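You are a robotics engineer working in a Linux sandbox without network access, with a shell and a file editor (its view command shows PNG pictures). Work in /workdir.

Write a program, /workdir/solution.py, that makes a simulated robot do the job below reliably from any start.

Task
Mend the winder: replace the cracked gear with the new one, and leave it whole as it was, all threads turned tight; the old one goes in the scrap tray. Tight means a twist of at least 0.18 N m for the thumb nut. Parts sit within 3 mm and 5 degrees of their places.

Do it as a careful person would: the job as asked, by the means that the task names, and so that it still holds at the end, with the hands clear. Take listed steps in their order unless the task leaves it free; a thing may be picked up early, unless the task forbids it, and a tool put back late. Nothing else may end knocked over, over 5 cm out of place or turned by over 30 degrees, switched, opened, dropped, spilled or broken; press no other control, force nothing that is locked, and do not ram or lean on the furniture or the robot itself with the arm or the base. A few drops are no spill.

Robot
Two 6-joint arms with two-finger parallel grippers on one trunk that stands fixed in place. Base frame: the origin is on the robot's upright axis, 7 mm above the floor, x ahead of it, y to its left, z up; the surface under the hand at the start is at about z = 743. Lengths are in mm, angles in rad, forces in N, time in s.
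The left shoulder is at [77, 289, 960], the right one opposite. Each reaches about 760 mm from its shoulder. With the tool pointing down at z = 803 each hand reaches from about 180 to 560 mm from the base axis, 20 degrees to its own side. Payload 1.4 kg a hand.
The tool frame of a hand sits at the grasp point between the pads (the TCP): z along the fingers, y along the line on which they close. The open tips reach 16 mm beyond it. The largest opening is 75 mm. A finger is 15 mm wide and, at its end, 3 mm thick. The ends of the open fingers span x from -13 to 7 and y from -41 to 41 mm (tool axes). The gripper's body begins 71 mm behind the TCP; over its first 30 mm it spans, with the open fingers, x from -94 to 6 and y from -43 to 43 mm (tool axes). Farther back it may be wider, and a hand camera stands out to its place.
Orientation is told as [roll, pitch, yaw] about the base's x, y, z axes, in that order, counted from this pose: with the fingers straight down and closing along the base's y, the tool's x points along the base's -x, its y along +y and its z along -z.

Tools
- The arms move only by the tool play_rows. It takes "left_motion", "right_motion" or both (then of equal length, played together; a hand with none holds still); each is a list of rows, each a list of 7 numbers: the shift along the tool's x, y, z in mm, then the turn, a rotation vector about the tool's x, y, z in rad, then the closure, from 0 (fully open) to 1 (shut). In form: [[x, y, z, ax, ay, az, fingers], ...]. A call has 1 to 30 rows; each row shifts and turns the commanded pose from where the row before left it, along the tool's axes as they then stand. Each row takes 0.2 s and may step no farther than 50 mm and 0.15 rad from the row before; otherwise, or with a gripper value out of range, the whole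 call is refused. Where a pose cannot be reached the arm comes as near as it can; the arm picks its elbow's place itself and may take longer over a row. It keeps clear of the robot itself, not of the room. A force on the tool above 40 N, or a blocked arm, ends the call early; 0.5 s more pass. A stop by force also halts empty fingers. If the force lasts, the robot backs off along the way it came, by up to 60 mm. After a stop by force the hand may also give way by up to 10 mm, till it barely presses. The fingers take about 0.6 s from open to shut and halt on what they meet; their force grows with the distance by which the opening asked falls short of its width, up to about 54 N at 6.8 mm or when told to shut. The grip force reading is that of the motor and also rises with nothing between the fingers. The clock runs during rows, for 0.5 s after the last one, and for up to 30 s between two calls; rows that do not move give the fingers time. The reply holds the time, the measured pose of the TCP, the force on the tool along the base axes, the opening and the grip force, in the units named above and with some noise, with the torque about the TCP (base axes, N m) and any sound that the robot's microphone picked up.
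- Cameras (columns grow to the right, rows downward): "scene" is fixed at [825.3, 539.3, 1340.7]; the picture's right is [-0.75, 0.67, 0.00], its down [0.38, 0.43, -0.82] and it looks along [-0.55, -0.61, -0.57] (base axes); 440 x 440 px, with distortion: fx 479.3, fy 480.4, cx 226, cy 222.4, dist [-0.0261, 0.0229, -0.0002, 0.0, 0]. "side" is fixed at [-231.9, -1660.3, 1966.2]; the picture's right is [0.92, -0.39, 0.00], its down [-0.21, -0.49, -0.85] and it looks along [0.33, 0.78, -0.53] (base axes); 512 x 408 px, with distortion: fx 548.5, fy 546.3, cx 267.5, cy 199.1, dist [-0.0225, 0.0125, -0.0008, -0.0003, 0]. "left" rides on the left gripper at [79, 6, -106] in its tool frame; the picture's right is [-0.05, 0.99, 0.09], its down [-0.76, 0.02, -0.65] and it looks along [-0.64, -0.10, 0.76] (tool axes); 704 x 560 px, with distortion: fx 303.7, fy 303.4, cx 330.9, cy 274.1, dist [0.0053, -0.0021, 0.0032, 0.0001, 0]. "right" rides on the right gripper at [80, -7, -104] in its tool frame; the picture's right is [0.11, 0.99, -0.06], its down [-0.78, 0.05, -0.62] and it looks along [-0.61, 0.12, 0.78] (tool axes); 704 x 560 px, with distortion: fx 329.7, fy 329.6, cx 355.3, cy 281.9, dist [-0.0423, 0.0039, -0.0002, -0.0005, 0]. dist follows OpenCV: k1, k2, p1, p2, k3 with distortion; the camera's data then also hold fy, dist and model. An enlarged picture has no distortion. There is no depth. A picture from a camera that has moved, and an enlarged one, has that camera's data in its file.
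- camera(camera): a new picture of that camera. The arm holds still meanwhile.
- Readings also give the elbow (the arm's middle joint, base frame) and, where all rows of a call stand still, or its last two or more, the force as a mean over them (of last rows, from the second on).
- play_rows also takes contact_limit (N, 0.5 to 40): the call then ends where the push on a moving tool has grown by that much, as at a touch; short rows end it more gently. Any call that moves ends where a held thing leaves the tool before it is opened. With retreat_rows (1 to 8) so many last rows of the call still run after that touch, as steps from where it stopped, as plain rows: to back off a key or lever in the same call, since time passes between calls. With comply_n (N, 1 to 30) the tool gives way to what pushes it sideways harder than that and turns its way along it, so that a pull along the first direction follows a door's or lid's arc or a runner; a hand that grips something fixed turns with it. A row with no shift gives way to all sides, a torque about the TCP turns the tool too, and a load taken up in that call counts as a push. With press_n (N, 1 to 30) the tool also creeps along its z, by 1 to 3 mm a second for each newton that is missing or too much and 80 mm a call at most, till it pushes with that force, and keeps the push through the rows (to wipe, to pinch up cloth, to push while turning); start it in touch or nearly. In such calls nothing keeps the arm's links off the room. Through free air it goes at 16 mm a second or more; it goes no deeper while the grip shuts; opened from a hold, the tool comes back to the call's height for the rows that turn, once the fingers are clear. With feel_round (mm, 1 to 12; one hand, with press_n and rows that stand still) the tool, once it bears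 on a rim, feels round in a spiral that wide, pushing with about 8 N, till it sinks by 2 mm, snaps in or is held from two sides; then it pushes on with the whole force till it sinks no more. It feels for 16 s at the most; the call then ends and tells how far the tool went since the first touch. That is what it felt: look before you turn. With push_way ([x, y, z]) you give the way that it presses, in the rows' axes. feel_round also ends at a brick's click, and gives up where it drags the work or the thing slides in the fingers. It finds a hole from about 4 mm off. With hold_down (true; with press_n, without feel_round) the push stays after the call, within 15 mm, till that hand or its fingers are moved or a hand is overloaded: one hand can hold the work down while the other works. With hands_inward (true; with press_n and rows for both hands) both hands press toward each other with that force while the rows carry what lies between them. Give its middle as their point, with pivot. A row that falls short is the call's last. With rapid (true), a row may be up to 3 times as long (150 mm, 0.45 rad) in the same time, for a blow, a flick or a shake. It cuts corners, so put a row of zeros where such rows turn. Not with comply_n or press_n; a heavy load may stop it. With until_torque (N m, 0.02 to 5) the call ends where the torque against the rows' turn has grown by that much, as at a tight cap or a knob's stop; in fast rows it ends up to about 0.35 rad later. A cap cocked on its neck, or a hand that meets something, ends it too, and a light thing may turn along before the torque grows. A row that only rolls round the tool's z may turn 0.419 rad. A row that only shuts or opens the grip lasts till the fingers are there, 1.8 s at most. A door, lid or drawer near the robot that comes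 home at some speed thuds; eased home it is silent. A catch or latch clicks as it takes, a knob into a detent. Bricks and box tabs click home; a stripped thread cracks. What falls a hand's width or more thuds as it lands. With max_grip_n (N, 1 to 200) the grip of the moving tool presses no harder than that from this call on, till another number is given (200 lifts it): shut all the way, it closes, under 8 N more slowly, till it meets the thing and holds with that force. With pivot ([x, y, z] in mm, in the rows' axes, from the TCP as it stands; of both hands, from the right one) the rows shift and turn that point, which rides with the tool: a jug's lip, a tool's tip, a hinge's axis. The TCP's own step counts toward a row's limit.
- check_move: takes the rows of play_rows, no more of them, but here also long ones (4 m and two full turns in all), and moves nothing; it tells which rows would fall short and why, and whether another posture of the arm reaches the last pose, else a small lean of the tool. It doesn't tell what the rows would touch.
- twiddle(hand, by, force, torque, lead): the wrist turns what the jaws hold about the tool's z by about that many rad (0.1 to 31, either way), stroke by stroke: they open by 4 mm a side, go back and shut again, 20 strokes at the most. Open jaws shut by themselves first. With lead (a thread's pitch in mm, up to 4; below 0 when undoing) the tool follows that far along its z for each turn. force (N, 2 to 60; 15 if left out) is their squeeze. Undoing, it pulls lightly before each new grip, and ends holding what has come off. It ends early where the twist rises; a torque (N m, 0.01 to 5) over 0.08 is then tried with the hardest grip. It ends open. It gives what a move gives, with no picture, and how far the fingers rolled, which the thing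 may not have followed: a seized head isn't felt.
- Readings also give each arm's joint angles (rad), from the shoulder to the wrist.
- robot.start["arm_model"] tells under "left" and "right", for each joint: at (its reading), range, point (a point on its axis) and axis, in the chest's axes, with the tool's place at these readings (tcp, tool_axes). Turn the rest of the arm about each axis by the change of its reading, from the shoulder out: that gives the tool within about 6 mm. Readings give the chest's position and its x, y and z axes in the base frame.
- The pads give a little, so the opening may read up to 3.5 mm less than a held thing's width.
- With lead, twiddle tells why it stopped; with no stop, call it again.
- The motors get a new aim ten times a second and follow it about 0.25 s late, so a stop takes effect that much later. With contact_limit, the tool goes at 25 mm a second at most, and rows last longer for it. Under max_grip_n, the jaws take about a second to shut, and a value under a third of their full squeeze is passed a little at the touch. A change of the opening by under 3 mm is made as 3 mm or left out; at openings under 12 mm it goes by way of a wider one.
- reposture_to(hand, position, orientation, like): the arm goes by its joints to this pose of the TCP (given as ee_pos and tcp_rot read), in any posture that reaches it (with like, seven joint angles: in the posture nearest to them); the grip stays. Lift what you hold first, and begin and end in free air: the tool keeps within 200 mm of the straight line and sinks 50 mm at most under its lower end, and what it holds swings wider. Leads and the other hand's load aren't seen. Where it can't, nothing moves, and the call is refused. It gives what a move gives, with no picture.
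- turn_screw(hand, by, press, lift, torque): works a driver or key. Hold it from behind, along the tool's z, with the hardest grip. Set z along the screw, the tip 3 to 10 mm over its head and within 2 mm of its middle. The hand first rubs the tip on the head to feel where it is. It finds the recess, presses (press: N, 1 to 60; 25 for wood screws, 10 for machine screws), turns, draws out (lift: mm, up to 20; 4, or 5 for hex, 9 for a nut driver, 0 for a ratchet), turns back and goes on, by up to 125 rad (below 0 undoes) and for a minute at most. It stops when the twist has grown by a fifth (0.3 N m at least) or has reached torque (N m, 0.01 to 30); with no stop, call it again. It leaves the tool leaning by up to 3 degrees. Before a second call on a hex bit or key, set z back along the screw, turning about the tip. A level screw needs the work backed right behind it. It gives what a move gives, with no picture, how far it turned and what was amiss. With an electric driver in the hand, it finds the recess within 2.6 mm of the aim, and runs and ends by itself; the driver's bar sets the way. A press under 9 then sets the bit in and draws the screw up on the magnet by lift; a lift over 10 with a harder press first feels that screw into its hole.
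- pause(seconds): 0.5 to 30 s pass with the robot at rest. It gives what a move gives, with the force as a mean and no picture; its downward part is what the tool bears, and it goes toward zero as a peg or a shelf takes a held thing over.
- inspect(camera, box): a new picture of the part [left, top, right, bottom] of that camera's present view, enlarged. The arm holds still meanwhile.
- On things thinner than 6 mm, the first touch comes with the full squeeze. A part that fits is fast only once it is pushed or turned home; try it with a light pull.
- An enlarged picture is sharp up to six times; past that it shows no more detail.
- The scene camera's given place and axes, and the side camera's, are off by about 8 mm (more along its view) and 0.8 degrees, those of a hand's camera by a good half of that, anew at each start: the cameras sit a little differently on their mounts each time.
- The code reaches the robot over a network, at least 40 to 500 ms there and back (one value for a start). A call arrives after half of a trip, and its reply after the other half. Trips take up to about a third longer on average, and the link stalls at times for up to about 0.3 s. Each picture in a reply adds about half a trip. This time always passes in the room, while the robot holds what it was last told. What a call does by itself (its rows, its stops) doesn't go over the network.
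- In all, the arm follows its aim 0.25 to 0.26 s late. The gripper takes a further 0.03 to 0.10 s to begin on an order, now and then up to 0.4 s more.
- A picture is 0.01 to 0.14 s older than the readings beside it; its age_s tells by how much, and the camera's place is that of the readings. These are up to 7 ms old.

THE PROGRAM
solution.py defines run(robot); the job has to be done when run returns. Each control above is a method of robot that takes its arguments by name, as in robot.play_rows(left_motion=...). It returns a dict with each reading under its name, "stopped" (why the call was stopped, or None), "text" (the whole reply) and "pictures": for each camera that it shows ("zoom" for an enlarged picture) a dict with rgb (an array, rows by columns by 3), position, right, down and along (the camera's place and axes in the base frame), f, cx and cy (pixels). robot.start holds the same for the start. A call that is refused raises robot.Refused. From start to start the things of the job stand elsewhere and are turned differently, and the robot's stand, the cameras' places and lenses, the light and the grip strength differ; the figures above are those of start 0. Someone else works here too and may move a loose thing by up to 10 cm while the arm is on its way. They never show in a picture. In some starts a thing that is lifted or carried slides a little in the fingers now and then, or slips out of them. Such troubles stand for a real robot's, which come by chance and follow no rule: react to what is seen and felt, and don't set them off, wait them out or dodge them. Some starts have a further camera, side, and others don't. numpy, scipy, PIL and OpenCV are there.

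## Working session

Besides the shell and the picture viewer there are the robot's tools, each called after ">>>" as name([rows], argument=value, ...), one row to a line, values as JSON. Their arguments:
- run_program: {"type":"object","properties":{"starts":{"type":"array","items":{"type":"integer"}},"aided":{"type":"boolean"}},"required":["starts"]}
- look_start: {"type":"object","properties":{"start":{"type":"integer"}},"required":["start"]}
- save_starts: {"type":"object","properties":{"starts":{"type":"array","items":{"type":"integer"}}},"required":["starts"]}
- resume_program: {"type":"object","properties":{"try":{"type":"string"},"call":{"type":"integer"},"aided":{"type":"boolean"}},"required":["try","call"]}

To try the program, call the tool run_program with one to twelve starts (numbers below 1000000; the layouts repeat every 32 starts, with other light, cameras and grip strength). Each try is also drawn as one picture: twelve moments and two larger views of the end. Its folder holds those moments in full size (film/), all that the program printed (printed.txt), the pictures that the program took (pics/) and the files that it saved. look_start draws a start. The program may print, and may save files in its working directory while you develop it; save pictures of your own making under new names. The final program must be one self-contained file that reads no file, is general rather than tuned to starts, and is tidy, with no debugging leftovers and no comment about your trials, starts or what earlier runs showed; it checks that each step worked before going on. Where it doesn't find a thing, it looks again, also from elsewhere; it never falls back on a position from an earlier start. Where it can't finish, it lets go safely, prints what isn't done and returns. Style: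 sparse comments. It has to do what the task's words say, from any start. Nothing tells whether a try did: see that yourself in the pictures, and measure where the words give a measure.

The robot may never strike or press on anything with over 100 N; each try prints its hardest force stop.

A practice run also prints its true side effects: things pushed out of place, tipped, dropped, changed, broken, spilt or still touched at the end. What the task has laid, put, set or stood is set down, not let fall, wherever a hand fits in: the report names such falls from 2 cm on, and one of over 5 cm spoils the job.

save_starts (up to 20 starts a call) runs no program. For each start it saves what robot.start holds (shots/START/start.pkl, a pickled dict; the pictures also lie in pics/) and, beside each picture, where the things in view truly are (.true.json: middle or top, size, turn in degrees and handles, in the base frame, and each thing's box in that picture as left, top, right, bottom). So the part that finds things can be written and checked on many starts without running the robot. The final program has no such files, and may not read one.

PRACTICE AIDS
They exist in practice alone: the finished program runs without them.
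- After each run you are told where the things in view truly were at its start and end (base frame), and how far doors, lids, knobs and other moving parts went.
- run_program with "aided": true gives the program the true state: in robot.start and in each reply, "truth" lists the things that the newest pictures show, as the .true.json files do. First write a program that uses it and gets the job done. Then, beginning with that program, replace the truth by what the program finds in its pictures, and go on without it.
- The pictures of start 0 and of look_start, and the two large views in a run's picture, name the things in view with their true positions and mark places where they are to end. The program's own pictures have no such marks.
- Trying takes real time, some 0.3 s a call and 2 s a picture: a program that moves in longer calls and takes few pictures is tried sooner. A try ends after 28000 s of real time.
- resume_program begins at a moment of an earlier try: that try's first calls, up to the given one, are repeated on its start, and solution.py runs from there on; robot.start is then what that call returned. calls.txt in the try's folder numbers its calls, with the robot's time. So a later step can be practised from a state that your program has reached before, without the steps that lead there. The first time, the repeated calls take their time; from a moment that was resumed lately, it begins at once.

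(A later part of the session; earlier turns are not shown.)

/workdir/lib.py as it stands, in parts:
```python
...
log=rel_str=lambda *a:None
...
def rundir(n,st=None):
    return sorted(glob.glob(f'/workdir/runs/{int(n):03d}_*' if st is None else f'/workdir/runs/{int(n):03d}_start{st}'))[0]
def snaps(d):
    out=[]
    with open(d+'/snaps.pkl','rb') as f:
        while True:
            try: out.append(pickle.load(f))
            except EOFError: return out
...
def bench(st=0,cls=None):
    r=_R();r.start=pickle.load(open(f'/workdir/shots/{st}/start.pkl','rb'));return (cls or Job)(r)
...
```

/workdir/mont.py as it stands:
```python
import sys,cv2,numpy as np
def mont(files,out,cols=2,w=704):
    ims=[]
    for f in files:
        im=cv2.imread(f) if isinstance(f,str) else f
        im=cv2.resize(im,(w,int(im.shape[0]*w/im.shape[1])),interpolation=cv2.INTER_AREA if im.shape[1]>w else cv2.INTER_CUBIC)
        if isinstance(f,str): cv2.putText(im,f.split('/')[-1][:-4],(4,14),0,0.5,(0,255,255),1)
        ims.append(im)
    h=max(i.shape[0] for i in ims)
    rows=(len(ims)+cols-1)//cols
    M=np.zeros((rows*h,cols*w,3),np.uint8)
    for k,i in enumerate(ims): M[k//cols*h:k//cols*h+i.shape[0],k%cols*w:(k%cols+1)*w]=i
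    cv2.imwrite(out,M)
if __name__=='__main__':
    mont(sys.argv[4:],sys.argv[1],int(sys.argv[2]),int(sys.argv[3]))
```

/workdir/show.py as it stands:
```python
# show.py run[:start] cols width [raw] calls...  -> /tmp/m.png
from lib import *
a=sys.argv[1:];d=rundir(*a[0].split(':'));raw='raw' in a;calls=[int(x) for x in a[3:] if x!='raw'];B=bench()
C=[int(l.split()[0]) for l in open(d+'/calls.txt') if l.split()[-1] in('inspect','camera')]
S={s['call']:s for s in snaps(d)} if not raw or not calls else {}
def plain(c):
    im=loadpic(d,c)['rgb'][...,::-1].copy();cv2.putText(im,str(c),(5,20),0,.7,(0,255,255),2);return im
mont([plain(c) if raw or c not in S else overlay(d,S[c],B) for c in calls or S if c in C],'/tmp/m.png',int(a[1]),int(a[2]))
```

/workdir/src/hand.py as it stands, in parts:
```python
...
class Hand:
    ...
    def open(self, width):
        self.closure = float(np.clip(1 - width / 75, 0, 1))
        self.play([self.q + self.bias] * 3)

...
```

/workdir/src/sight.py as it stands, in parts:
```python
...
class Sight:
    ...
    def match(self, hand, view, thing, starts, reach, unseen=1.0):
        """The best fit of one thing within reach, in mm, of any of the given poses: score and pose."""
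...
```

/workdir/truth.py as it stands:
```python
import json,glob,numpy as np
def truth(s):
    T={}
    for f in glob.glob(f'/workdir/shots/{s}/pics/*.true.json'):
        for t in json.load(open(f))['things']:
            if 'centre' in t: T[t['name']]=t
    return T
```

```bash
cd /workdir && awk -F'[][]' '($2>=196 && $2<=232) || ($2>=289)' runs/026_start108/log.txt | grep -v "LOOK.*\(tray\|crank\|cone\|nut\|cracked\)" | cut -c1-170 | head -100
```

```text
[199] LOOK right bridge True W 0.73 [1.2 0.4 -0.3 -0.6 -0.4 0. ] M 0.72 [-0. 0.1 -0.2 0.2 0.1 0.1] [0. 0. 33.] y0.0 t0.0 TRUE [0 0 33] y0 t0
[199] reach miss [-0.81 1.68 32.11 0.28 -0.29 0.46]
[201] LOOK right bridge True W 0.71 [0.4 -0.1 -0.1 -0.4 -0.2 -0. ] M 0.70 [0. 0.1 -0.2 0.1 0.1 0.1] [0. 0. 33.] y0.0 t0.0 TRUE [0 0 33] y0 t0
[201] reach miss [0.5 -0.53 0.15 -0.15 -0.06 -0.2 ]
[203] lift 0 [-0.22 -0.15 -1.69 0.02 -0.26 -0.09]
[204] LOOK right bridge True W 0.65 [0.5 -0.5 -0.5 -0.2 0.1 -0.1] M 0.70 [-0.3 0.3 -0.6 0.3 0.3 -0. ] [-0.1 -0.3 71.5] y-0.1 t0.6 TRUE [0 0 72] y0 t0
[206] LOOK right bridge True M 0.72 [-0.2 -0.3 0.4 -1.1 -0.5 0. ] [333. -70.3 54.6] y-0.1 t1.0 TRUE [332 -69 54] y0 t0
[207] set down [3.95 1.99 26.99 0.51 -1.13 1.03]
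[208] LOOK right bridge False M 0.34 [2.9 -2. 2.6 3.7 3.2 1.9] [333. -66.2 26.7] y0.9 t1.2 TRUE [331 -64 0] y1 t14
[209] LOOK right bridge False M 0.30 [0.9 0.1 3.2 3.8 3.3 1.9] [333. -66.2 26.7] y0.9 t1.2 TRUE [331 -64 0] y1 t14
[210] IN HAND 0.6827422282159018 [-0.62 1.16 1.4 11.1 8.72 -0.02]
[210] MISHAP the bridge slid in the fingers
[213] LOOK right bridge True M 0.82 [-0. 0.1 -0.1 0.1 0.1 -0.2] [378.6 -49.4 55.6] y-0.0 t0.8 TRUE [377 -47 52] y0 t1
[214] set down [4.86 2.75 21.85 0.39 -1.21 0.85]
[215] LOOK right bridge False M 0.25 [1.4 -0.9 1.7 2.9 2.5 2.5] [381.3 -46.9 21.8] y0.8 t1.2 TRUE [378 -44 0] y1 t11
[216] LOOK right bridge False M 0.28 [-0.5 1.1 2.6 4.4 4.1 1.7] [381.3 -46.9 21.8] y0.8 t1.2 TRUE [378 -44 0] y1 t11
[217] IN HAND 0.7140386930512207 [-0.96 0.9 1.22 8.14 7.72 -0.02]
[217] MISHAP the bridge slid in the fingers
[220] LOOK right bridge True M 0.72 [1. 0.4 -0.2 -0.2 -0.4 0. ] [392.2 32.7 28.3] y75.0 t0.6 TRUE [390 32 26] y75 t0
[221] set down [2.04 0.42 5.5 -0.05 -0.59 0.3 ]
[222] LOOK right bridge True M 0.67 [-0.4 -0.1 -0.2 0.2 -0. -0.1] [393.3 33.4 5.5] y75.2 t0.6 TRUE [391 33 3] y76 t1
[226] LOOK right bridge True M 0.76 [0.6 0.1 -2.9 0. -0.3 -0.2] [393.7 34. 1.4] y75.0 t0.3 TRUE [391 33 0] y75 t0
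[226] CHECKPOINT take off the bridge 851 594.6
[289] LOOK right new gear True W 0.69 [-0.4 0.3 0.3 0. -0. -0. ] M 0.63 [-0.7 -0.1 0.6 -0. -0.1 0.6] [54.7 -0.6 20.6] y0.2 t0.1 TRUE [54 0 20] y0 t0
[289] FITTED new gear [-0.65 -0.15 0.56 -0.01 -0.06 0.36]
[289] CHECKPOINT fit the new gear 1042 731.8
[296] LOOK right bridge True M 0.56 [-2. -3.3 -1.7 0.2 0.1 0.1] [394.7 30.3 -0.4] y75.1 t0.3 TRUE [391 33 0] y75 t0
[302] LOOK right bridge False M 0.03 [-0. 2.4 1.2 0. -0.1 1.2] [393.7 34. 1.4] y75.0 t0.3 TRUE [470 73 0] y75 t0
[303] LOOK right bridge False M 0.11 [-31.3 -8.1 -1. -0. 0.1 -2.4] [393.7 34. 1.4] y75.0 t0.3 TRUE [470 73 0] y75 t0
[303] MISHAP the bridge isn't seen
[306] LOOK right winder False W 0.00 [0. -0. 0. 0. 0. 0.] [0. 0. 0.] y0.0 t0.0 TRUE [366 5 746] y-46 t0
[307] LOOK right bridge False M 0.05 [17.1 -19.2 1. 0.1 -0.2 -1.3] [393.7 34. 1.4] y75.0 t0.3 TRUE [470 73 0] y75 t0
[310] recognise bridge 0.49 False [469.5 69.8 3.4] y-105.5 t0.7 TRUE [470 73 0] y75 t0
[310] REC bridge True [425. 33. -0.] M 0.49 1093
[313] LOOK right bridge True M 0.51 [-1. -0.5 1.1 0.2 0.4 -0.1] [469.1 68.7 4.5] y-105.6 t1.1 TRUE [470 73 0] y75 t0
[317] LOOK right bridge True M 0.44 [5.5 -0. -1.4 -0.5 -0.9 0.1] [473.3 73.8 2.1] y-105.5 t0.5 TRUE [470 73 0] y75 t0
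[317] reach miss [-4.85 1. 25.58 0.64 0.88 0.08]
[319] LOOK right bridge True M 0.48 [-0.6 1. 0.7 -0.2 -0. 0.2] [472.1 74.1 2.8] y-105.3 t0.7 TRUE [470 73 0] y75 t0
[319] reach miss [2.19 -0.33 4.94 0.54 -0.22 0.08]
[321] LOOK right bridge True M 0.52 [0.4 -1.4 0.1 -0. -0. -0.1] [473.4 73.4 2.9] y-105.4 t0.7 TRUE [470 73 0] y75 t0
[321] reach miss [0.81 0.42 3.52 -0.13 -0.12 -0.04]
[323] LOOK right bridge True M 0.50 [1.1 2.4 0.1 -0. 0. 0. ] [472.4 75.8 2.9] y-105.4 t0.7 TRUE [470 75 0] y75 t0
[323] reach miss [-0.12 -1.69 1.41 0.38 -0.14 0.03]
[325] lift 0 [1.12 0.11 4.17 -0.05 -0.76 0.13]
[326] LOOK right bridge True M 0.44 [-0.1 -0.4 0.3 -0.1 -0.2 0.4] [472.3 74.4 16.3] y-105.2 t0.6 TRUE [469 74 10] y75 t1
[328] LOOK right bridge True M 0.47 [0.2 -0.1 0.1 0.1 0. 0.1] [390.9 32.2 24.7] y-104.5 t0.3 TRUE [389 32 21] y76 t1
[329] set down [-0.08 0.65 3.25 -0.27 -0.52 0.07]
[330] LOOK right bridge True M 0.48 [0. -0. -0.5 -0.3 0.2 -0. ] [392.1 32.5 2.6] y-105.1 t0.6 TRUE [390 32 0] y75 t0
[334] LOOK right bridge True M 0.49 [-0.3 1.1 -0.4 -0.5 -0.3 0.1] [391.1 32.9 1.9] y-105.0 t0.6 TRUE [390 32 0] y75 t0
[338] LOOK right bridge True M 0.43 [-1.1 -1.9 -2.1 0.5 -0. 0.1] [391.7 30.8 -0.3] y-104.9 t0.3 TRUE [390 32 0] y75 t0
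[343] LOOK right bridge True M 0.47 [-0.4 -1.5 0.2 -0.2 -0. -0.2] [392. 31.6 2.1] y-105.2 t0.8 TRUE [390 32 0] y75 t0
[343] reach miss [-0.69 2.04 17.58 0.33 0.13 0.1 ]
[345] LOOK right bridge True M 0.53 [0.3 1. -0. 0. -0. 0.1] [391.5 32.5 2.1] y-105.1 t0.8 TRUE [390 32 0] y75 t0
[345] reach miss [-1. -1.01 0.38 0.02 -0.09 -0.2 ]
[347] lift 0 [2.3 -0.02 4.32 -0.03 -0.62 -0.02]
[348] LOOK right bridge True M 0.42 [-0.3 -0.5 0.1 -0.1 -0. 0. ] [390.2 30.2 15.5] y-105.1 t0.7 TRUE [388 30 11] y75 t1
[350] LOOK right bridge True M 0.52 [0.2 0.2 0.1 -0.1 -0.1 0.2] [378.2 15.4 56.3] y-126.8 t0.3 TRUE [377 16 53] y53 t1
[351] set down [0.53 -0.75 2.82 -0.19 -0.39 -0.09]
[352] LOOK right bridge True M 0.48 [-0.3 -0.1 -0.2 -0. 0.2 -0.2] [381.4 13.4 2.7] y-127.9 t0.1 TRUE [378 14 0] y52 t1
[356] LOOK right bridge True M 0.46 [-0.4 -0.3 -0.8 0.3 -0.2 -0.1] [381.4 12.9 1.7] y-128.0 t0.4 TRUE [378 14 0] y52 t0
[364] LOOK right bridge True M 0.52 [2. -0.7 -3.3 -0.1 0.2 0.1] [383.2 13.9 -1.6] y-127.9 t0.2 TRUE [378 14 0] y52 t0
[370] LOOK right bridge False M 0.29 [2.3 -0. -0.9 -0.1 0. -0. ] [381.4 12.9 1.7] y-128.0 t0.4 TRUE [378 14 0] y52 t0
[371] LOOK right bridge False M 0.29 [2.2 -0.1 -1. -0. -0.1 -0. ] [381.4 12.9 1.7] y-128.0 t0.4 TRUE [378 14 0] y52 t0
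[371] MISHAP the bridge isn't seen
[374] LOOK right winder False W 0.00 [0. -0. 0. 0. 0. 0.] [0. 0. 0.] y0.0 t0.0 TRUE [366 5 746] y-46 t0
[375] LOOK right bridge True M 0.52 [1.7 -0.6 -3.4 -0.1 0.3 0. ] [382.9 13.7 -1.7] y-128.0 t0.2 TRUE [378 14 0] y52 t0
[382] LOOK right bridge True M 0.53 [0.7 0.2 0.2 -0.1 -0.2 0. ] [383.3 14.3 -1.5] y-127.9 t0.2 TRUE [378 14 0] y52 t0
[388] LOOK right bridge True M 0.38 [4.7 1. 2.2 -0. 0.2 -0. ] [385.4 17.8 0.5] y-128.0 t0.3 TRUE [378 14 0] y52 t0
[388] reach miss [-3.93 -1.21 20.31 -0.01 -0.39 -0.23]
[390] LOOK right bridge True M 0.37 [-0.1 -0.1 0.2 -0. -0. -0. ] [385.4 17.6 0.6] y-128.0 t0.2 TRUE [378 14 0] y52 t0
[390] reach miss [0.74 -0.89 1.26 -0.12 -0.09 -0.19]
[392] lift 0 [0.1 -0.51 3.04 0.03 -0.23 0. ]
[393] LOOK right bridge True M 0.36 [-0.1 -0.7 0.5 -0.3 0. -0.3] [385.5 17.1 16.2] y-128.3 t0.4 TRUE [378 13 14] y52 t0
[396] LOOK right bridge False W 0.63 [0.3 -1.4 -1.4 -0.1 0.3 -0.1] M 0.33 [0.2 -0.2 0.6 0.1 0.1 0.2] [-0. 3.6 62.6] y-0.5 t0.5 TRUE [7 4 63] y-180 t1
[397] LOOK right bridge False W 0.62 [0.1 0.1 -0.1 -0.1 0.1 0.1] M 0.33 [0.2 -0.3 0.7 0.1 0. 0.2] [-0. 3.6 62.5] y-0.5 t0.5 TRUE [7 4 63] y-180 t1
[398] IN HAND 0.29599177788716563 [-6.07 8.17 4.57 4.26 -0.14 -0.63]
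[398] MISHAP the bridge slid in the fingers
[400] LOOK right bridge False W 0.62 [0.6 -0.4 0.1 -0. 0.1 -0. ] M 0.30 [0.6 -0.5 0.9 0.1 0.1 0.2] [-0.5 -0.4 61.9] y-0.1 t0.2 TRUE [6 1 63] y-180 t0
[401] LOOK right bridge False W 0.65 [0.3 -0.1 0.1 -0.1 0.1 0.1] M 0.31 [0.5 -0.4 0.8 0.1 0.1 0.2] [-0.3 -0.4 62. ] y-0.1 t0.2 TRUE [6 1 63] y-180 t0
[402] IN HAND 0.30816486823995054 [0.22 -0.24 0.72 -0.19 0.3 0.22]
[402] MISHAP the bridge slid in the fingers
[403] LOOK right bridge False W 0.64 [0. 0. -0.1 -0.1 0.1 0. ] M 0.33 [0.5 -0.4 0.9 0.2 0. 0.2] [-0.3 -0.4 62. ] y-0.1 t0.2 TRUE [6 1 63] y-180 t0
[404] LOOK right bridge False W 0.64 [0.2 -0.1 0.1 -0.1 0.1 0.1] M 0.33 [0.3 -0.3 0.7 -0. 0.1 0.2] [-0.2 -0.4 62. ] y-0.1 t0.2 TRUE [6 1 63] y-180 t0
[405] IN HAND 0.27425539687389566 [-5.94 8.15 4.82 4.2 0.31 -0.78]
[405] MISHAP the bridge slid in the fingers
[406] LOOK right bridge False W 0.62 [-0. 0.1 -0. -0. 0.1 0. ] M 0.34 [0.7 -0.5 1.1 0.3 0.1 0.2] [-0.3 -0.4 62. ] y-0.1 t0.2 TRUE [6 1 63] y-180 t0
[407] LOOK right bridge False W 0.65 [0.1 -0. 0. -0.1 0.1 0.1] M 0.32 [0.2 -0.3 0.6 0.1 0. 0.2] [-0.2 -0.3 62. ] y-0.1 t0.2 TRUE [6 1 63] y-180 t0
[408] IN HAND 0.2823705568447895 [-6.18 8.26 4.62 3.83 0.76 -0.76]
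[408] MISHAP the bridge slid in the fingers
[409] LOOK right bridge False W 0.61 [-0. 0.1 -0.1 -0. 0.1 -0. ] M 0.31 [0.5 -0.4 0.8 0.2 0.1 0.2] [-0.3 -0.4 62. ] y-0.1 t0.2 TRUE [6 1 63] y-180 t0
[410] LOOK right bridge False W 0.65 [0.1 -0.1 0. -0. 0.1 0. ] M 0.31 [0.5 -0.4 0.9 0.2 0. 0.2] [-0.2 -0.4 62. ] y-0.1 t0.2 TRUE [6 1 63] y-180 t0
[411] IN HAND 0.3104391053872136 [1.01 -0.58 1.51 4.33 -4.18 0.17]
[411] MISHAP the bridge slid in the fingers
[411] FAILED .py", line 1446, in watch raise Mishap(f"the {thing.name} slid in the fingers") <run_path>.Mishap: the bridge slid in the fingers The above exception was the
```

```bash
cd /workdir && ./py show.py 26:99 3 520 raw 224 225 227 243 257 272; cp /tmp/m.png /tmp/m1.png; ./py show.py 26:108 3 520 206 209 216 310 313 388
```

```text
(no output)
```

View /tmp/m1.png

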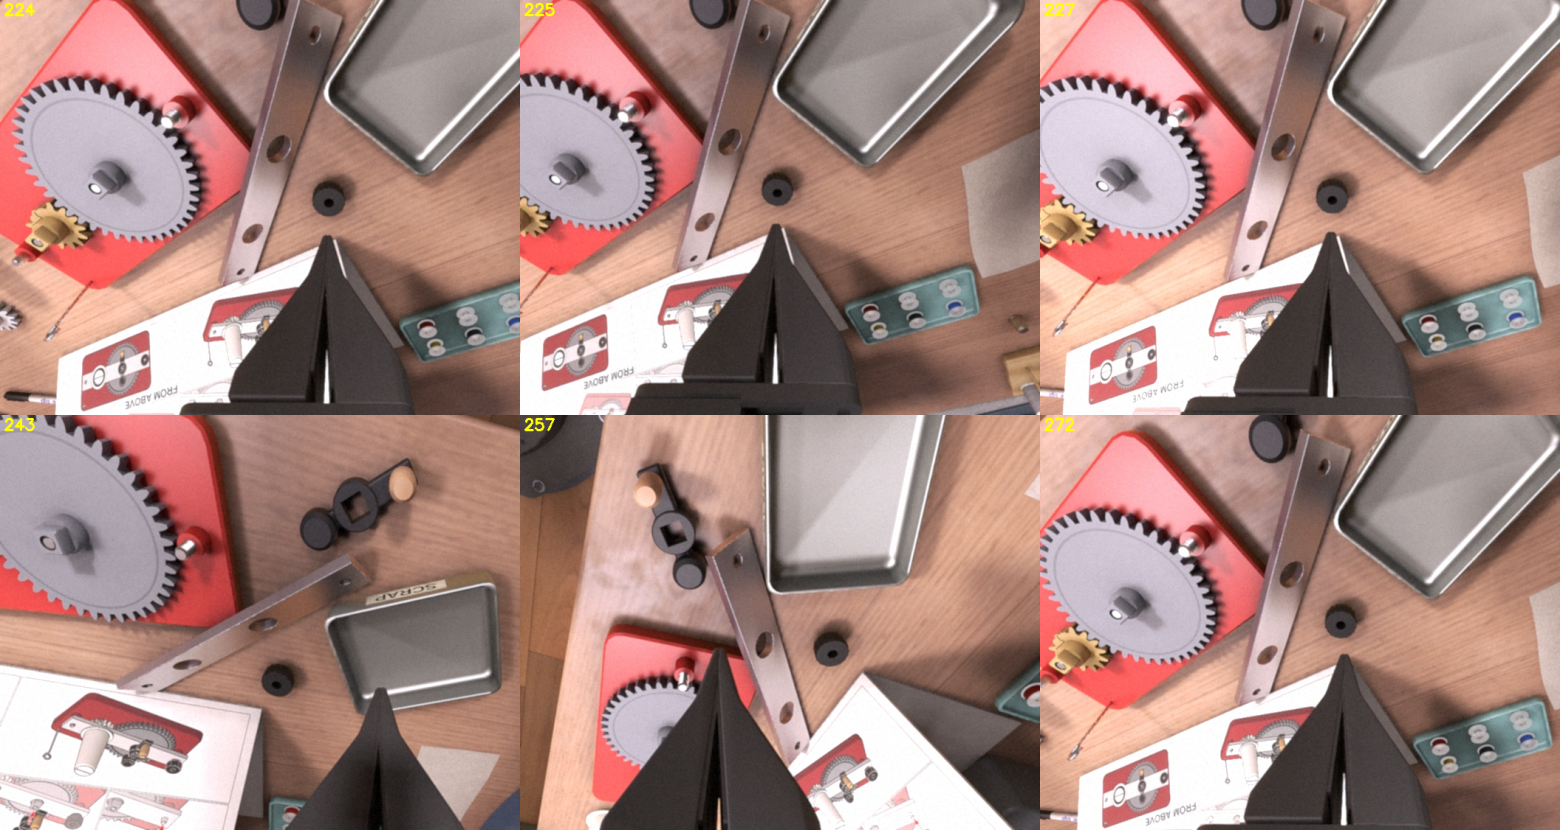

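View /tmp/m.png

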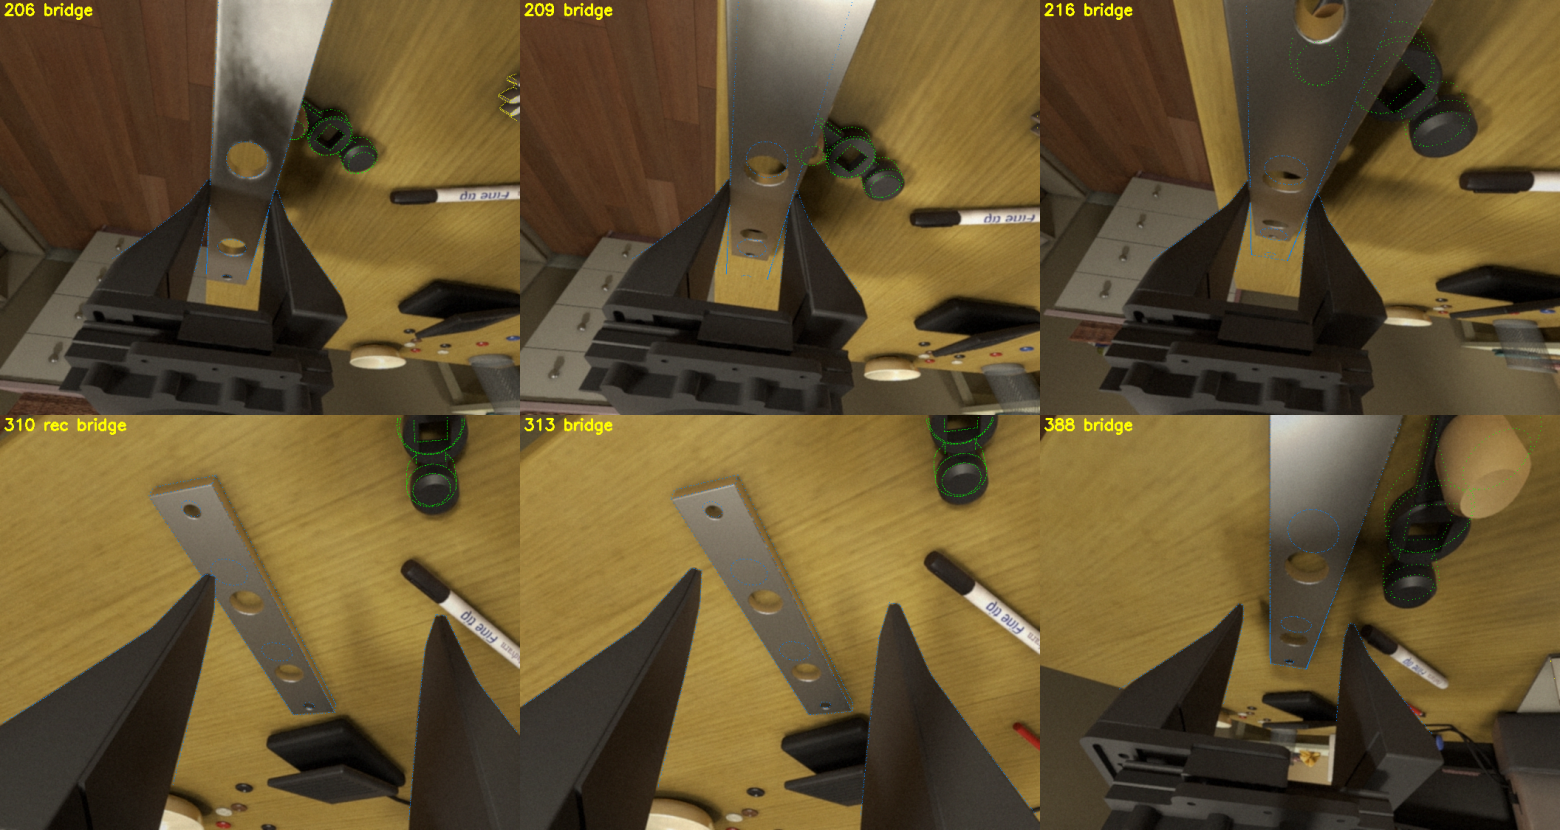

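```bash
cd /workdir && awk -F'[][]' '($2>=50 && $2<=70)' runs/026_start70/log.txt | cut -c1-170 | head -30; echo; awk -F'[][]' '($2>=325 && $2<=392)' runs/026_start102/log.txt | cut -c1-190 | sed 's/LOOK.*True W/W/' | head -70
```

```text
[51] LOOK right cone True W 0.65 [1.6 -0.9 0.2 0.1 -0. -0.1] M 0.54 [-0.2 0. -0.2 -0.2 0.1 -0.1] [55. 0. 42.] y0.5 t0.0 TRUE [55 1 42] y0 t0
[51] reach miss [1.96 -2.19 4.11 0.28 -0.31 -0.65]
[53] LOOK right cone True W 0.65 [-0.4 0.4 -0.1 0. -0. 0.1] M 0.56 [-0.2 0. -0.1 -0.1 0.1 0.4] [55. 0. 42.] y0.0 t0.0 TRUE [55 1 42] y0 t0
[53] reach miss [0.18 0.97 1.74 -0.06 -0.02 0.49]
[55] lift 0 [-1.31 -1.49 3.69 0.07 -0.19 -0.07]
[56] LOOK right cone True W 0.67 [-0.2 -0.6 -0.7 -0. 0.1 0. ] M 0.47 [-0.2 0.2 0.1 -0.2 -0. 0.9] [55. 1. 66.5] y0.9 t0.4 TRUE [55 2 67] y0 t0
[58] LOOK right cone True M 0.51 [-0.1 -0. 0.3 0.2 -0.4 -0.7] [323.7 -70.2 26.9] y-30.7 t1.4 TRUE [324 -67 27] y-31 t1
[59] set down [7.65 -0.7 10.09 0.01 -1.41 0.25]
[60] LOOK right cone True M 0.57 [0.1 -0. 0.1 0.1 -0.2 -1. ] [326.2 -71.7 9.9] y-30.8 t1.6 TRUE [325 -67 10] y-30 t1
[60] MISHAP something is in the way of the cone
[63] LOOK right cone True M 0.59 [0.1 -0. -0.3 -0.1 0.5 0.2] [138.9 -96.6 33.6] y-44.2 t0.6 TRUE [139 -94 33] y-43 t1
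[64] set down [0.24 -0.49 0.8 -0.1 -0.37 0.03]
[65] LOOK right cone True M 0.71 [-0.1 -0. 0. 0. 0.2 0.1] [140.4 -100.2 0.5] y-44.7 t0.2 TRUE [141 -98 0] y-44 t0
[69] LOOK right cone True M 0.65 [-0.4 0.4 -0.4 -0.1 -0.2 -0.1] [139.9 -100.2 -0. ] y-44.9 t0.2 TRUE [141 -98 0] y-44 t0
[69] CHECKPOINT take off the cone 186 158.3

[325] W 0.66 [0.3 -0.4 0.4 0.3 -0.3 0.2] M 0.78 [-0. 0.1 -0. -0.1 0. 0. ] [3.4 -1.7 55.2] y-0.1 t0.5 TRUE [3 -2 54] y0 t1
[325] line up [1.55 -3.46 -0.84 -0.13 -0.45 -0.11] [13. 34. 15. 21. 22. 20.] [2. 3. 0. -2. 1. 8.]
[327] W 0.67 [0.1 0.3 -0.2 0.3 -0.2 0.2] M 0.78 [0.1 -0.2 -0.1 -0. 0.1 -0.1] [-2.1 0.8 52.7] y0.3 t0.5 TRUE [-2 1 52] y1 t0
[327] line up [-1.11 1.91 -3.29 0.29 0.39 0.27] [12. 34. 12. 20. 22. 19.] [1. 3. -3. -0. 1. 7.]
[329] W 0.67 [0.4 -0.5 0.2 0.2 -0.2 0.1] M 0.77 [-0.1 0.2 0.2 -0.1 -0. 0.1] [2.2 -2.4 58.4] y0.1 t0.7 TRUE [2 -2 57] y0 t1
[329] line up [0.12 -3.21 2.39 -0.27 -0.65 0.06] [14. 37. 9. 16. 22. 17.] [3. 6. -6. 3. 0. 6.]
[331] W 0.65 [-0.2 -0.1 -0. 0.2 -0.1 0.1] M 0.76 [0.2 -0.3 -0.2 0. 0. -0.1] [-0.1 1.8 55. ] y0.1 t0.2 TRUE [-1 2 55] y0 t0
[331] line up [1.07 1.48 -1. 0.23 -0.01 0.07] [13. 37. 9. 16. 21. 18.] [1. 5. -5. 3. 0. 7.]
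[333] W 0.68 [-0.1 0.1 -0. 0.1 -0.1 0.1] M 0.80 [0. -0.1 -0.1 0. 0. -0. ] [-0.5 1.4 55.6] y0.0 t0.3 TRUE [-1 1 56] y0 t0
[333] line up [0.56 1.4 -0.39 0.21 0.25 0.02] [11. 35. 12. 18. 22. 19.] [0. 4. -2. 1. 1. 8.]
[335] W 0.65 [-0.4 -0.5 -0. 0.1 -0.1 0. ] M 0.75 [-0.2 0.2 0.2 -0. 0. 0. ] [1.5 -0.7 57.6] y-0.1 t0.3 TRUE [1 -1 57] y0 t0
[335] line up [0.72 -1.54 1.59 -0.31 -0.12 -0.1 ] [12. 35. 15. 19. 23. 20.] [0. 3. 1. 0. 2. 8.]
[337] W 0.64 [0.2 0. -0.1 0.2 -0.1 0. ] M 0.82 [-0.1 0.1 0. 0.7 0.9 0. ] [-0.7 -1.9 46.2] y0.0 t1.0 TRUE [-1 -2 44] y0 t1
[337] START ON bridge [-1.72 -1. 13.25 0.75 0.7 0.03] [7.6 -3.9 2.6]
[339] W 0.68 [-0.3 -0.4 0.8 0.1 -0.1 -0.1] M 0.84 [-0.1 0.1 0.1 0.8 0.7 -0. ] [-0.6 -1.8 46.2] y0.0 t1.1 TRUE [-1 -2 44] y0 t1
[339] push home 0 0.0 [-1.61 -1.01 13.18 0.99 0.45 0.04] [7.1 -3.9 7.4]
[341] W 0.67 [-0.5 -0.4 0.1 0.1 -0.1 -0.1] M 0.83 [-0.1 0.1 0.1 0.7 0.8 0. ] [-0.6 -1.8 46.2] y0.1 t1.2 TRUE [-1 -2 44] y0 t1
[341] push home 3 0.008 [-1.57 -0.97 13.24 1.16 0.35 0.07] [4.3 -2. 8.6]
[343] W 0.66 [-0.5 -0.3 0.2 0.1 -0.1 -0. ] M 0.86 [-0.1 0. 0. 0.5 0.6 0.1] [-0.4 -1.7 46.2] y0.0 t1.3 TRUE [-1 -2 44] y0 t1
[343] push home 3 -0.008 [-1.45 -1.05 13.16 1.27 0.32 0. ] [5.1 -3.8 8.3]
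[345] W 0.67 [0.1 0.6 -0.1 0.2 -0.2 -0.1] M 0.84 [-0.1 0.1 0.3 0.7 0.5 -0.1] [-0.5 -1.9 46.2] y0.1 t1.4 TRUE [-1 -2 44] y0 t2
[345] push home 6 0.020000000000000004 [-1.58 -1.18 13.2 1.42 0.12 0.07] [-1.8 1.4 6.9]
[347] W 0.66 [-0.5 -0.6 -0.1 0. -0.1 0.1] M 0.82 [-0.1 0.2 0.5 1.2 0.5 0.5] [-0.3 -1.8 46. ] y-0.0 t1.5 TRUE [-1 -2 44] y0 t3
[347] push home 6 -0.020000000000000004 [-1.4 -1.17 13.05 1.52 -0.01 -0.03] [5.6 -3.8 8. ]
[349] W 0.69 [-0. 0.5 0. 0. -0.1 0. ] M 0.82 [-0.2 0.2 1.7 1.1 0.7 -0.2] [-0.1 -1.9 46. ] y-0.0 t1.3 TRUE [-1 -2 44] y0 t2
[349] push home 12 0.010000000000000002 [-1.31 -1.37 13.03 1.31 0.11 -0.02] [0.9 -0.4 6.3]
[351] W 0.67 [0.5 1. 0. -0. -0.1 0. ] M 0.80 [-0.4 0.3 0.9 0.9 1.1 0. ] [-0.3 -1.9 46.4] y-0.1 t1.0 TRUE [0 -1 45] y0 t1
[351] push home 20 -0.010000000000000002 [-1.47 -1.22 13.4 0.92 0.39 -0.12] [0.4 -0.8 5.8]
[352] lift 0 [3.59 -1.7 6.77 -0.54 -0.98 0.07]
[352] MISHAP the bridge doesn't go home
[354] W 0.68 [-0.1 -0.6 -1.1 0. 0. 0. ] M 0.75 [0.1 -0.2 -0.1 -0.2 0.2 -0.1] [-5.1 -4.8 58.5] y-0.3 t1.4 TRUE [-5 -5 56] y0 t2
[356] W 0.69 [0.5 0.8 0.3 -0.1 -0.1 0.2] M 0.81 [-0.1 0.1 0. -0.1 0. 0. ] [-0.7 0.1 54.4] y0.0 t0.0 TRUE [-1 0 54] y0 t0
[356] line up [-0.46 0.47 -1.65 -0.01 0.04 0.02] [12. 35. 13. 17. 23. 19.] [1. 3. -2. 3. 2. 8.]
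[358] W 0.68 [-0.3 -0.7 0.2 -0. -0.1 -0.1] M 0.82 [-0.1 0.2 0.1 0.5 0.4 -0. ] [-0.9 -1.6 46.5] y0.2 t0.8 TRUE [-1 -1 44] y0 t1
[358] START ON bridge [-1.78 -0.66 13.54 0.37 0.71 0.16] [1.2 -1. 1.3]
[360] W 0.67 [-0.3 -0.6 0.4 -0. -0.1 -0.1] M 0.81 [-0. 0. 0. 0.4 0.3 -0. ] [-0.8 -1.6 46.5] y0.2 t0.8 TRUE [-1 -1 44] y0 t1
[360] push home 0 0.0 [-1.66 -0.71 13.46 0.48 0.64 0.18] [2. -2.1 8. ]
[362] W 0.68 [0.3 0.6 0. 0. -0. -0.1] M 0.83 [0. -0. -0. 0.2 0.4 -0. ] [-0.6 -1.8 46.4] y0.1 t0.8 TRUE [-1 -2 44] y0 t1
[362] push home 3 0.008 [-1.61 -0.94 13.42 0.53 0.59 0.15] [5.5 -4.3 8.4]
[364] W 0.67 [-0.3 -0.5 -0.1 -0. 0. -0.1] M 0.81 [-0.1 0. 0.1 0.4 0.5 0. ] [-0.5 -1.6 46.4] y-0.0 t0.8 TRUE [-1 -2 44] y0 t1
[364] push home 3 -0.008 [-1.45 -0.9 13.39 0.55 0.52 -0. ] [3.6 -2.9 8. ]
[366] W 0.70 [-0.5 0. 0.2 -0.1 -0.1 -0.1] M 0.82 [0.3 -0.3 -0.1 0.4 0.7 -0.1] [0.2 -1.6 46.3] y0.1 t0.8 TRUE [-1 -2 45] y0 t1
[366] push home 6 0.020000000000000004 [-0.86 -1.33 13.31 0.57 0.58 0.1 ] [1.5 -1.7 7.7]
[368] W 0.69 [-0.3 -0.3 -0. -0. -0.1 0.1] M 0.77 [0.1 -0.2 -0.2 0.3 0.2 0.1] [0.5 -1.6 46.1] y0.1 t0.6 TRUE [0 -1 44] y0 t1
[368] push home 6 -0.020000000000000004 [-0.64 -1.54 13.06 0.54 0.27 0.08] [-0.3 -1.1 8.2]
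[370] W 0.69 [-0.2 -0.2 -0.1 -0. -0.1 -0.1] M 0.77 [-0. -0.1 -0.1 0.3 0.4 -0. ] [0.8 -1.7 45.8] y0.1 t0.6 TRUE [0 -1 44] y0 t1
[370] push home 12 0.010000000000000002 [-0.47 -1.84 12.84 0.56 0.22 0.12] [-4.4 2.1 6.2]
[372] W 0.68 [-0.2 0. 0. 0. -0.1 0. ] M 0.77 [-0. 0.1 0.1 0.4 0.4 0. ] [1. -1.6 45.9] y0.0 t0.6 TRUE [0 -1 44] y0 t1
[372] push home 20 -0.010000000000000002 [-0.3 -1.88 12.86 0.63 0.12 0.05] [-5.1 1.1 7.8]
[373] lift 0 [4.59 -1.14 6.06 -0.42 -0.7 0.05]
[373] MISHAP the bridge doesn't go home
[375] W 0.70 [0.6 0.8 -0.9 0. -0.1 0.2] M 0.78 [-0. -0.2 -0.1 0.1 -0.1 -0.1] [-0.4 -0.2 63.4] y-0.4 t0.5 TRUE [-1 0 62] y0 t1
[377] W 0.70 [0.3 0.4 -0.1 -0.1 -0.1 0.1] M 0.76 [0. 0.1 0.1 -0.1 0.1 -0. ] [-0.6 -0.1 54.4] y0.2 t0.3 TRUE [-1 0 54] y1 t1
[377] line up [-0.53 0.29 -1.56 -0.07 0.3 0.2 ] [12. 34. 12. 16. 23. 18.] [1. 2. -3. 3. 2. 7.]
[379] W 0.72 [0.4 0.4 0.1 -0. -0. 0. ] M 0.79 [-0.1 0.4 0.4 0.3 0.1 -0.1] [0.5 0.6 43. ] y-0.1 t0.4 TRUE [-1 1 42] y0 t1
[379] START ON bridge [0.79 0.17 9.95 0.29 0.24 -0.1 ] [3.5 -1.4 -0.7]
[381] W 0.69 [0.1 0.4 0.1 0.1 -0. 0.1] M 0.77 [-0.1 0.1 0.2 -0.2 0. -0. ] [1.2 0.7 32.7] y-0.1 t0.2 TRUE [1 1 33] y0 t0
[381] push home 0 0.0 [1.38 -0.21 -0.34 -0.09 -0.13 -0.05] [2.3 -1. 0.9]
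[385] W 0.69 [0. 0. 0. 0. -0. 0.1] M 0.83 [1. 0.1 -0.4 -0.1 -0.1 -0.1] [0.7 0.7 32.6] y-0.1 t0.1 TRUE [1 1 33] y0 t0
[385] FITTED bridge [1.02 0.07 -0.43 -0.1 -0.1 -0.07]
[385] CHECKPOINT put back the bridge 1324 912.1
[390] LOOK left scrap tray True M 0.86 [-4.4 1.3 -1.8 -0.2 0.1 0.3] [-221.8 19.3 0. ] y-171.9 t0.4 TRUE [-220 19 0] y8 t0
[391] LOOK left cracked gear True M 0.60 [-4.5 0. -0.6 -0.2 0.3 0.2] [-224.4 21.3 5.1] y-36.4 t0.2 TRUE [-220 23 4] y-36 t0
[392] LOOK left thumb nut True M 0.61 [-4.3 -1.8 -0.6 -0.6 0.3 -2.2] [-327.4 90.6 -1.1] y-62.8 t0.9 TRUE [-325 89 0] y-36 t0
```

```bash
cd /workdir && ./py show.py 26:70 2 600 raw 58 60; cat > /tmp/t3.py <<'E'
from lib import *
for st,calls in ((70,(58,60)),(102,(59,61))):
    for s in snaps(rundir(26,st)):
        if s['call'] in calls: print(st,s['call'],s['q'])
B=bench(6);print(B.hands[1].chain.low,B.hands[1].chain.high)
E
./py /tmp/t3.py | head; grep -h "push home" runs/02[1346]_*/log.txt | awk '{print $4}' | sort -n | uniq -c; grep -h "set down" runs/02[46]_*/log.txt | tr -d '[]' | awk '{print int($6)}' | sort -n | uniq -c
```

```text
70 58 [ 0.12 -0.49  0.58 -0.7   0.14  0.12]
70 60 [ 0.11 -0.47  0.61 -0.75  0.15  0.14]
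102 59 [ 0.14 -0.5   0.57 -0.71  0.05  0.01]
102 61 [ 0.14 -0.46  0.58 -0.74  0.05  0.  ]
[-2.58 -3.11 -0.21 -2.87 -1.54 -2.06] [3.02 0.49 2.81 0.21 1.54 2.06]
    131 0
     11 3
      6 6
      3 12
      2 20
      1 -2
      4 -1
     69 0
     37 1
      5 2
      2 3
      1 5
      1 7
      2 10
      1 21
      1 26
```

View /tmp/m.png

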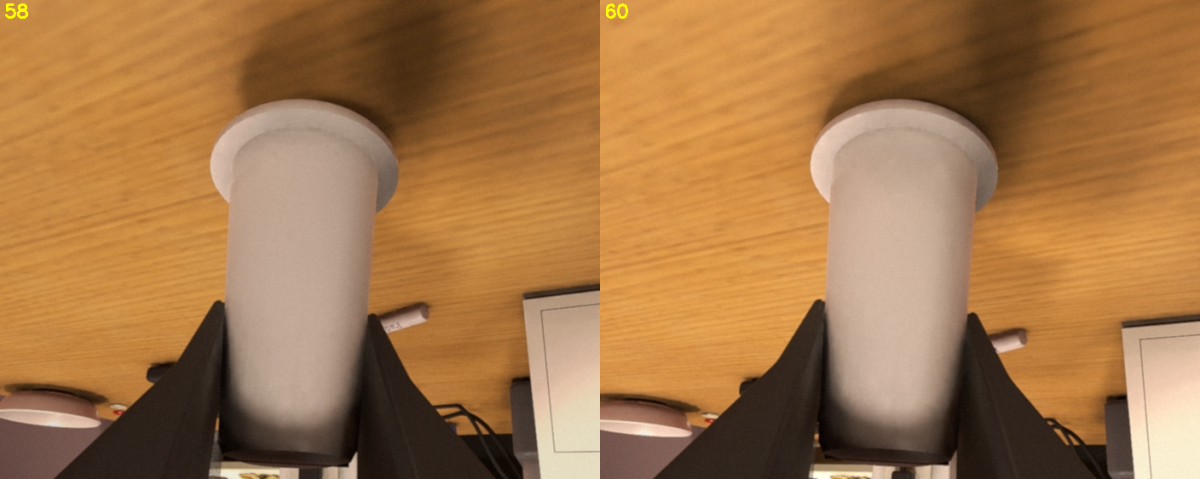

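```bash
cd /workdir && cat > /tmp/t4.py <<'E'
from lib import *
import re
R=[];D=[]
for d in sorted(glob.glob('/workdir/runs/02[1346]_*')):
    S={s['call']:s for s in snaps(d)};last=None
    for l in open(d+'/log.txt'):
        m=re.match(r'\[(\d+)\] (reach miss|line up|set down) \[([^\]]*)\]',l)
        if not m: continue
        c=int(m[1]);v=np.array(m[3].split(),float)
        if m[2]=='set down':
            if c+1 in S: D.append([S[c+1]['q'][2],*v[:3]])
        elif c in S and (m[2]=='line up' or last==c-2) and abs(v[2])<16: R.append([S[c]['q'][2],*v[:3]])
        last=c
for A in (R,D):
  A=np.array(A)
  for a,b in zip([.3,.5,.6,.7,.8,1,1.3,1.6,2],[.5,.6,.7,.8,1,1.3,1.6,2,3]):
    k=(A[:,0]>=a)&(A[:,0]<b)
    if k.any(): print(a,b,k.sum(),A[k,1:].mean(0),A[k,1:].std(0),np.abs(A[k,1:]).max(0))
  print()
E
./py /tmp/t4.py | head -30
```

```text
0.3 0.5 2 [ 0.3  -1.76  2.09] [0.44 0.87 0.83] [0.74 2.62 2.92]
0.5 0.6 57 [ 0.05 -0.64  0.49] [1.62 1.27 2.34] [5.29 3.64 9.72]
0.6 0.7 128 [ 0.23 -0.2   0.4 ] [1.93 1.55 2.62] [ 9.75  7.63 10.54]
0.7 0.8 161 [ 0.54 -0.04  0.69] [1.51 1.55 2.39] [ 6.43  8.7  10.03]
0.8 1 299 [ 0.31 -0.22  0.81] [1.24 1.31 1.76] [4.86 7.75 9.57]
1 1.3 695 [ 0.15 -0.21  0.53] [1.22 1.1  1.52] [6.34 4.83 7.95]
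1.3 1.6 591 [ 0.16 -0.17  0.21] [1.16 1.21 1.54] [ 7.22  6.76 10.94]
1.6 2 229 [ 0.09  0.02 -0.52] [1.96 1.27 1.64] [10.29  5.82 13.43]
2 3 37 [-1.03  0.04 -1.36] [1.87 1.39 1.32] [5.36 3.5  5.35]

0.3 0.5 1 [ 4.4  -0.02  0.92] [0. 0. 0.] [4.4  0.02 0.92]
0.5 0.6 2 [3.66 1.17 8.23] [1.62 0.75 2.74] [ 5.28  1.91 10.97]
0.6 0.7 13 [0.71 0.18 3.67] [2.7  1.06 5.86] [ 7.65  2.75 21.85]
0.7 0.8 14 [ 0.02 -0.43  2.67] [1.81 1.22 6.88] [ 3.95  2.4  26.99]
0.8 1 15 [-0.34 -0.    1.07] [1.39 1.24 1.  ] [3.03 3.85 3.2 ]
1 1.3 27 [0.23 0.1  0.37] [1.64 0.98 0.75] [3.68 2.41 2.14]
1.3 1.6 51 [0.01 0.2  0.66] [1.42 0.7  1.13] [3.74 1.62 3.29]
1.6 2 60 [-0.1   0.15  1.02] [1.91 1.13 1.91] [ 6.08  4.22 12.49]
2 3 25 [0.   0.42 1.  ] [1.72 1.69 1.01] [3.41 3.49 2.74]
```

```bash
cd /workdir && awk -F'[][]' '($2>=221 && $2<=250)' runs/026_start106/log.txt | cut -c1-170 | grep -v "tray\|nut\|cone\|crank\|gear" | head -24; for f in runs/0{17,21,23,24,26}_*/log.txt; do grep -A12 "MISHAP the bridge slipped" $f | grep "recognise bridge" | head -1 | cut -c1-150; done
```

```text
[221] lift 0 [0.75 0.73 1.54 0.2 -0.18 0.07]
[222] LOOK right bridge True W 0.59 [0. -0.3 -0.7 0.2 0.1 -0. ] M 0.72 [-0.1 0.3 -0.6 0.5 -0.3 0. ] [0.1 -1.7 68.3] y-0.1 t0.2 TRUE [1 -1 69] y0 t0
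[223] SLIP 606.4
[223] TEXT play_rows ['stopped in row 26 (right hand): the held thing left the tool; the commanded pose is now the measured one']
[223] MISHAP the bridge slipped from the fingers
[227] LOOK right winder True W 0.63 [2.2 2.3 0.5 0.3 0.1 -0.2] [0. 0. 0.] y0.0 t0.0 TRUE [389 -90 742] y-70 t0
[230] recognise bridge 0.85 False [239.8 -5.1 -1.4] y-140.4 t2.1 TRUE [239 -5 0] y-140 t0
[231] LOOK right bridge True M 0.85 [0.8 0.2 -1.5 -0.6 0. 0. ] [239.6 -4.9 -1.5] y-140.4 t0.6 TRUE [239 -5 0] y-140 t0
[231] REC bridge True [271. -4. 10.] 813
[231] CHECKPOINT take off the bridge 813 618.7
[236] LOOK right bridge True M 0.67 [0.5 -0.7 1.3 0.6 -0.2 0.1] [240.5 -4.7 -0.2] y-140.3 t0.2 TRUE [239 -5 0] y-140 t0
[243] reach miss [-1.12 0.06 30.62 0.05 0.35 -0.24]
[245] reach miss [1.88 -0.26 0.3 0.06 0.12 0.02]
[247] reach miss [0.32 -0.07 0.18 -0.14 -0.04 -0.28]
[249] lift 0 [1.7 0.7 3.3 0.21 -0.19 0.11]
[249] recognise bridge 0.78 114.37829 [568.47 -288.09 753.69]
[239] recognise bridge 0.06 False [-6.8 39.2 -10. ] y-165.8 t23.1 TRUE [0 17 26] y6 t51
[384] recognise bridge 0.83 False [267.7 77.2 -0.9] y-32.6 t0.9 TRUE [268 75 0] y-33 t0
[354] recognise bridge 0.75 False [282.4 60.5 -4.2] y-92.9 t3.8 TRUE [283 60 0] y-93 t180
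[230] recognise bridge 0.85 False [239.8 -5.1 -1.4] y-140.4 t2.1 TRUE [239 -5 0] y-140 t0
```

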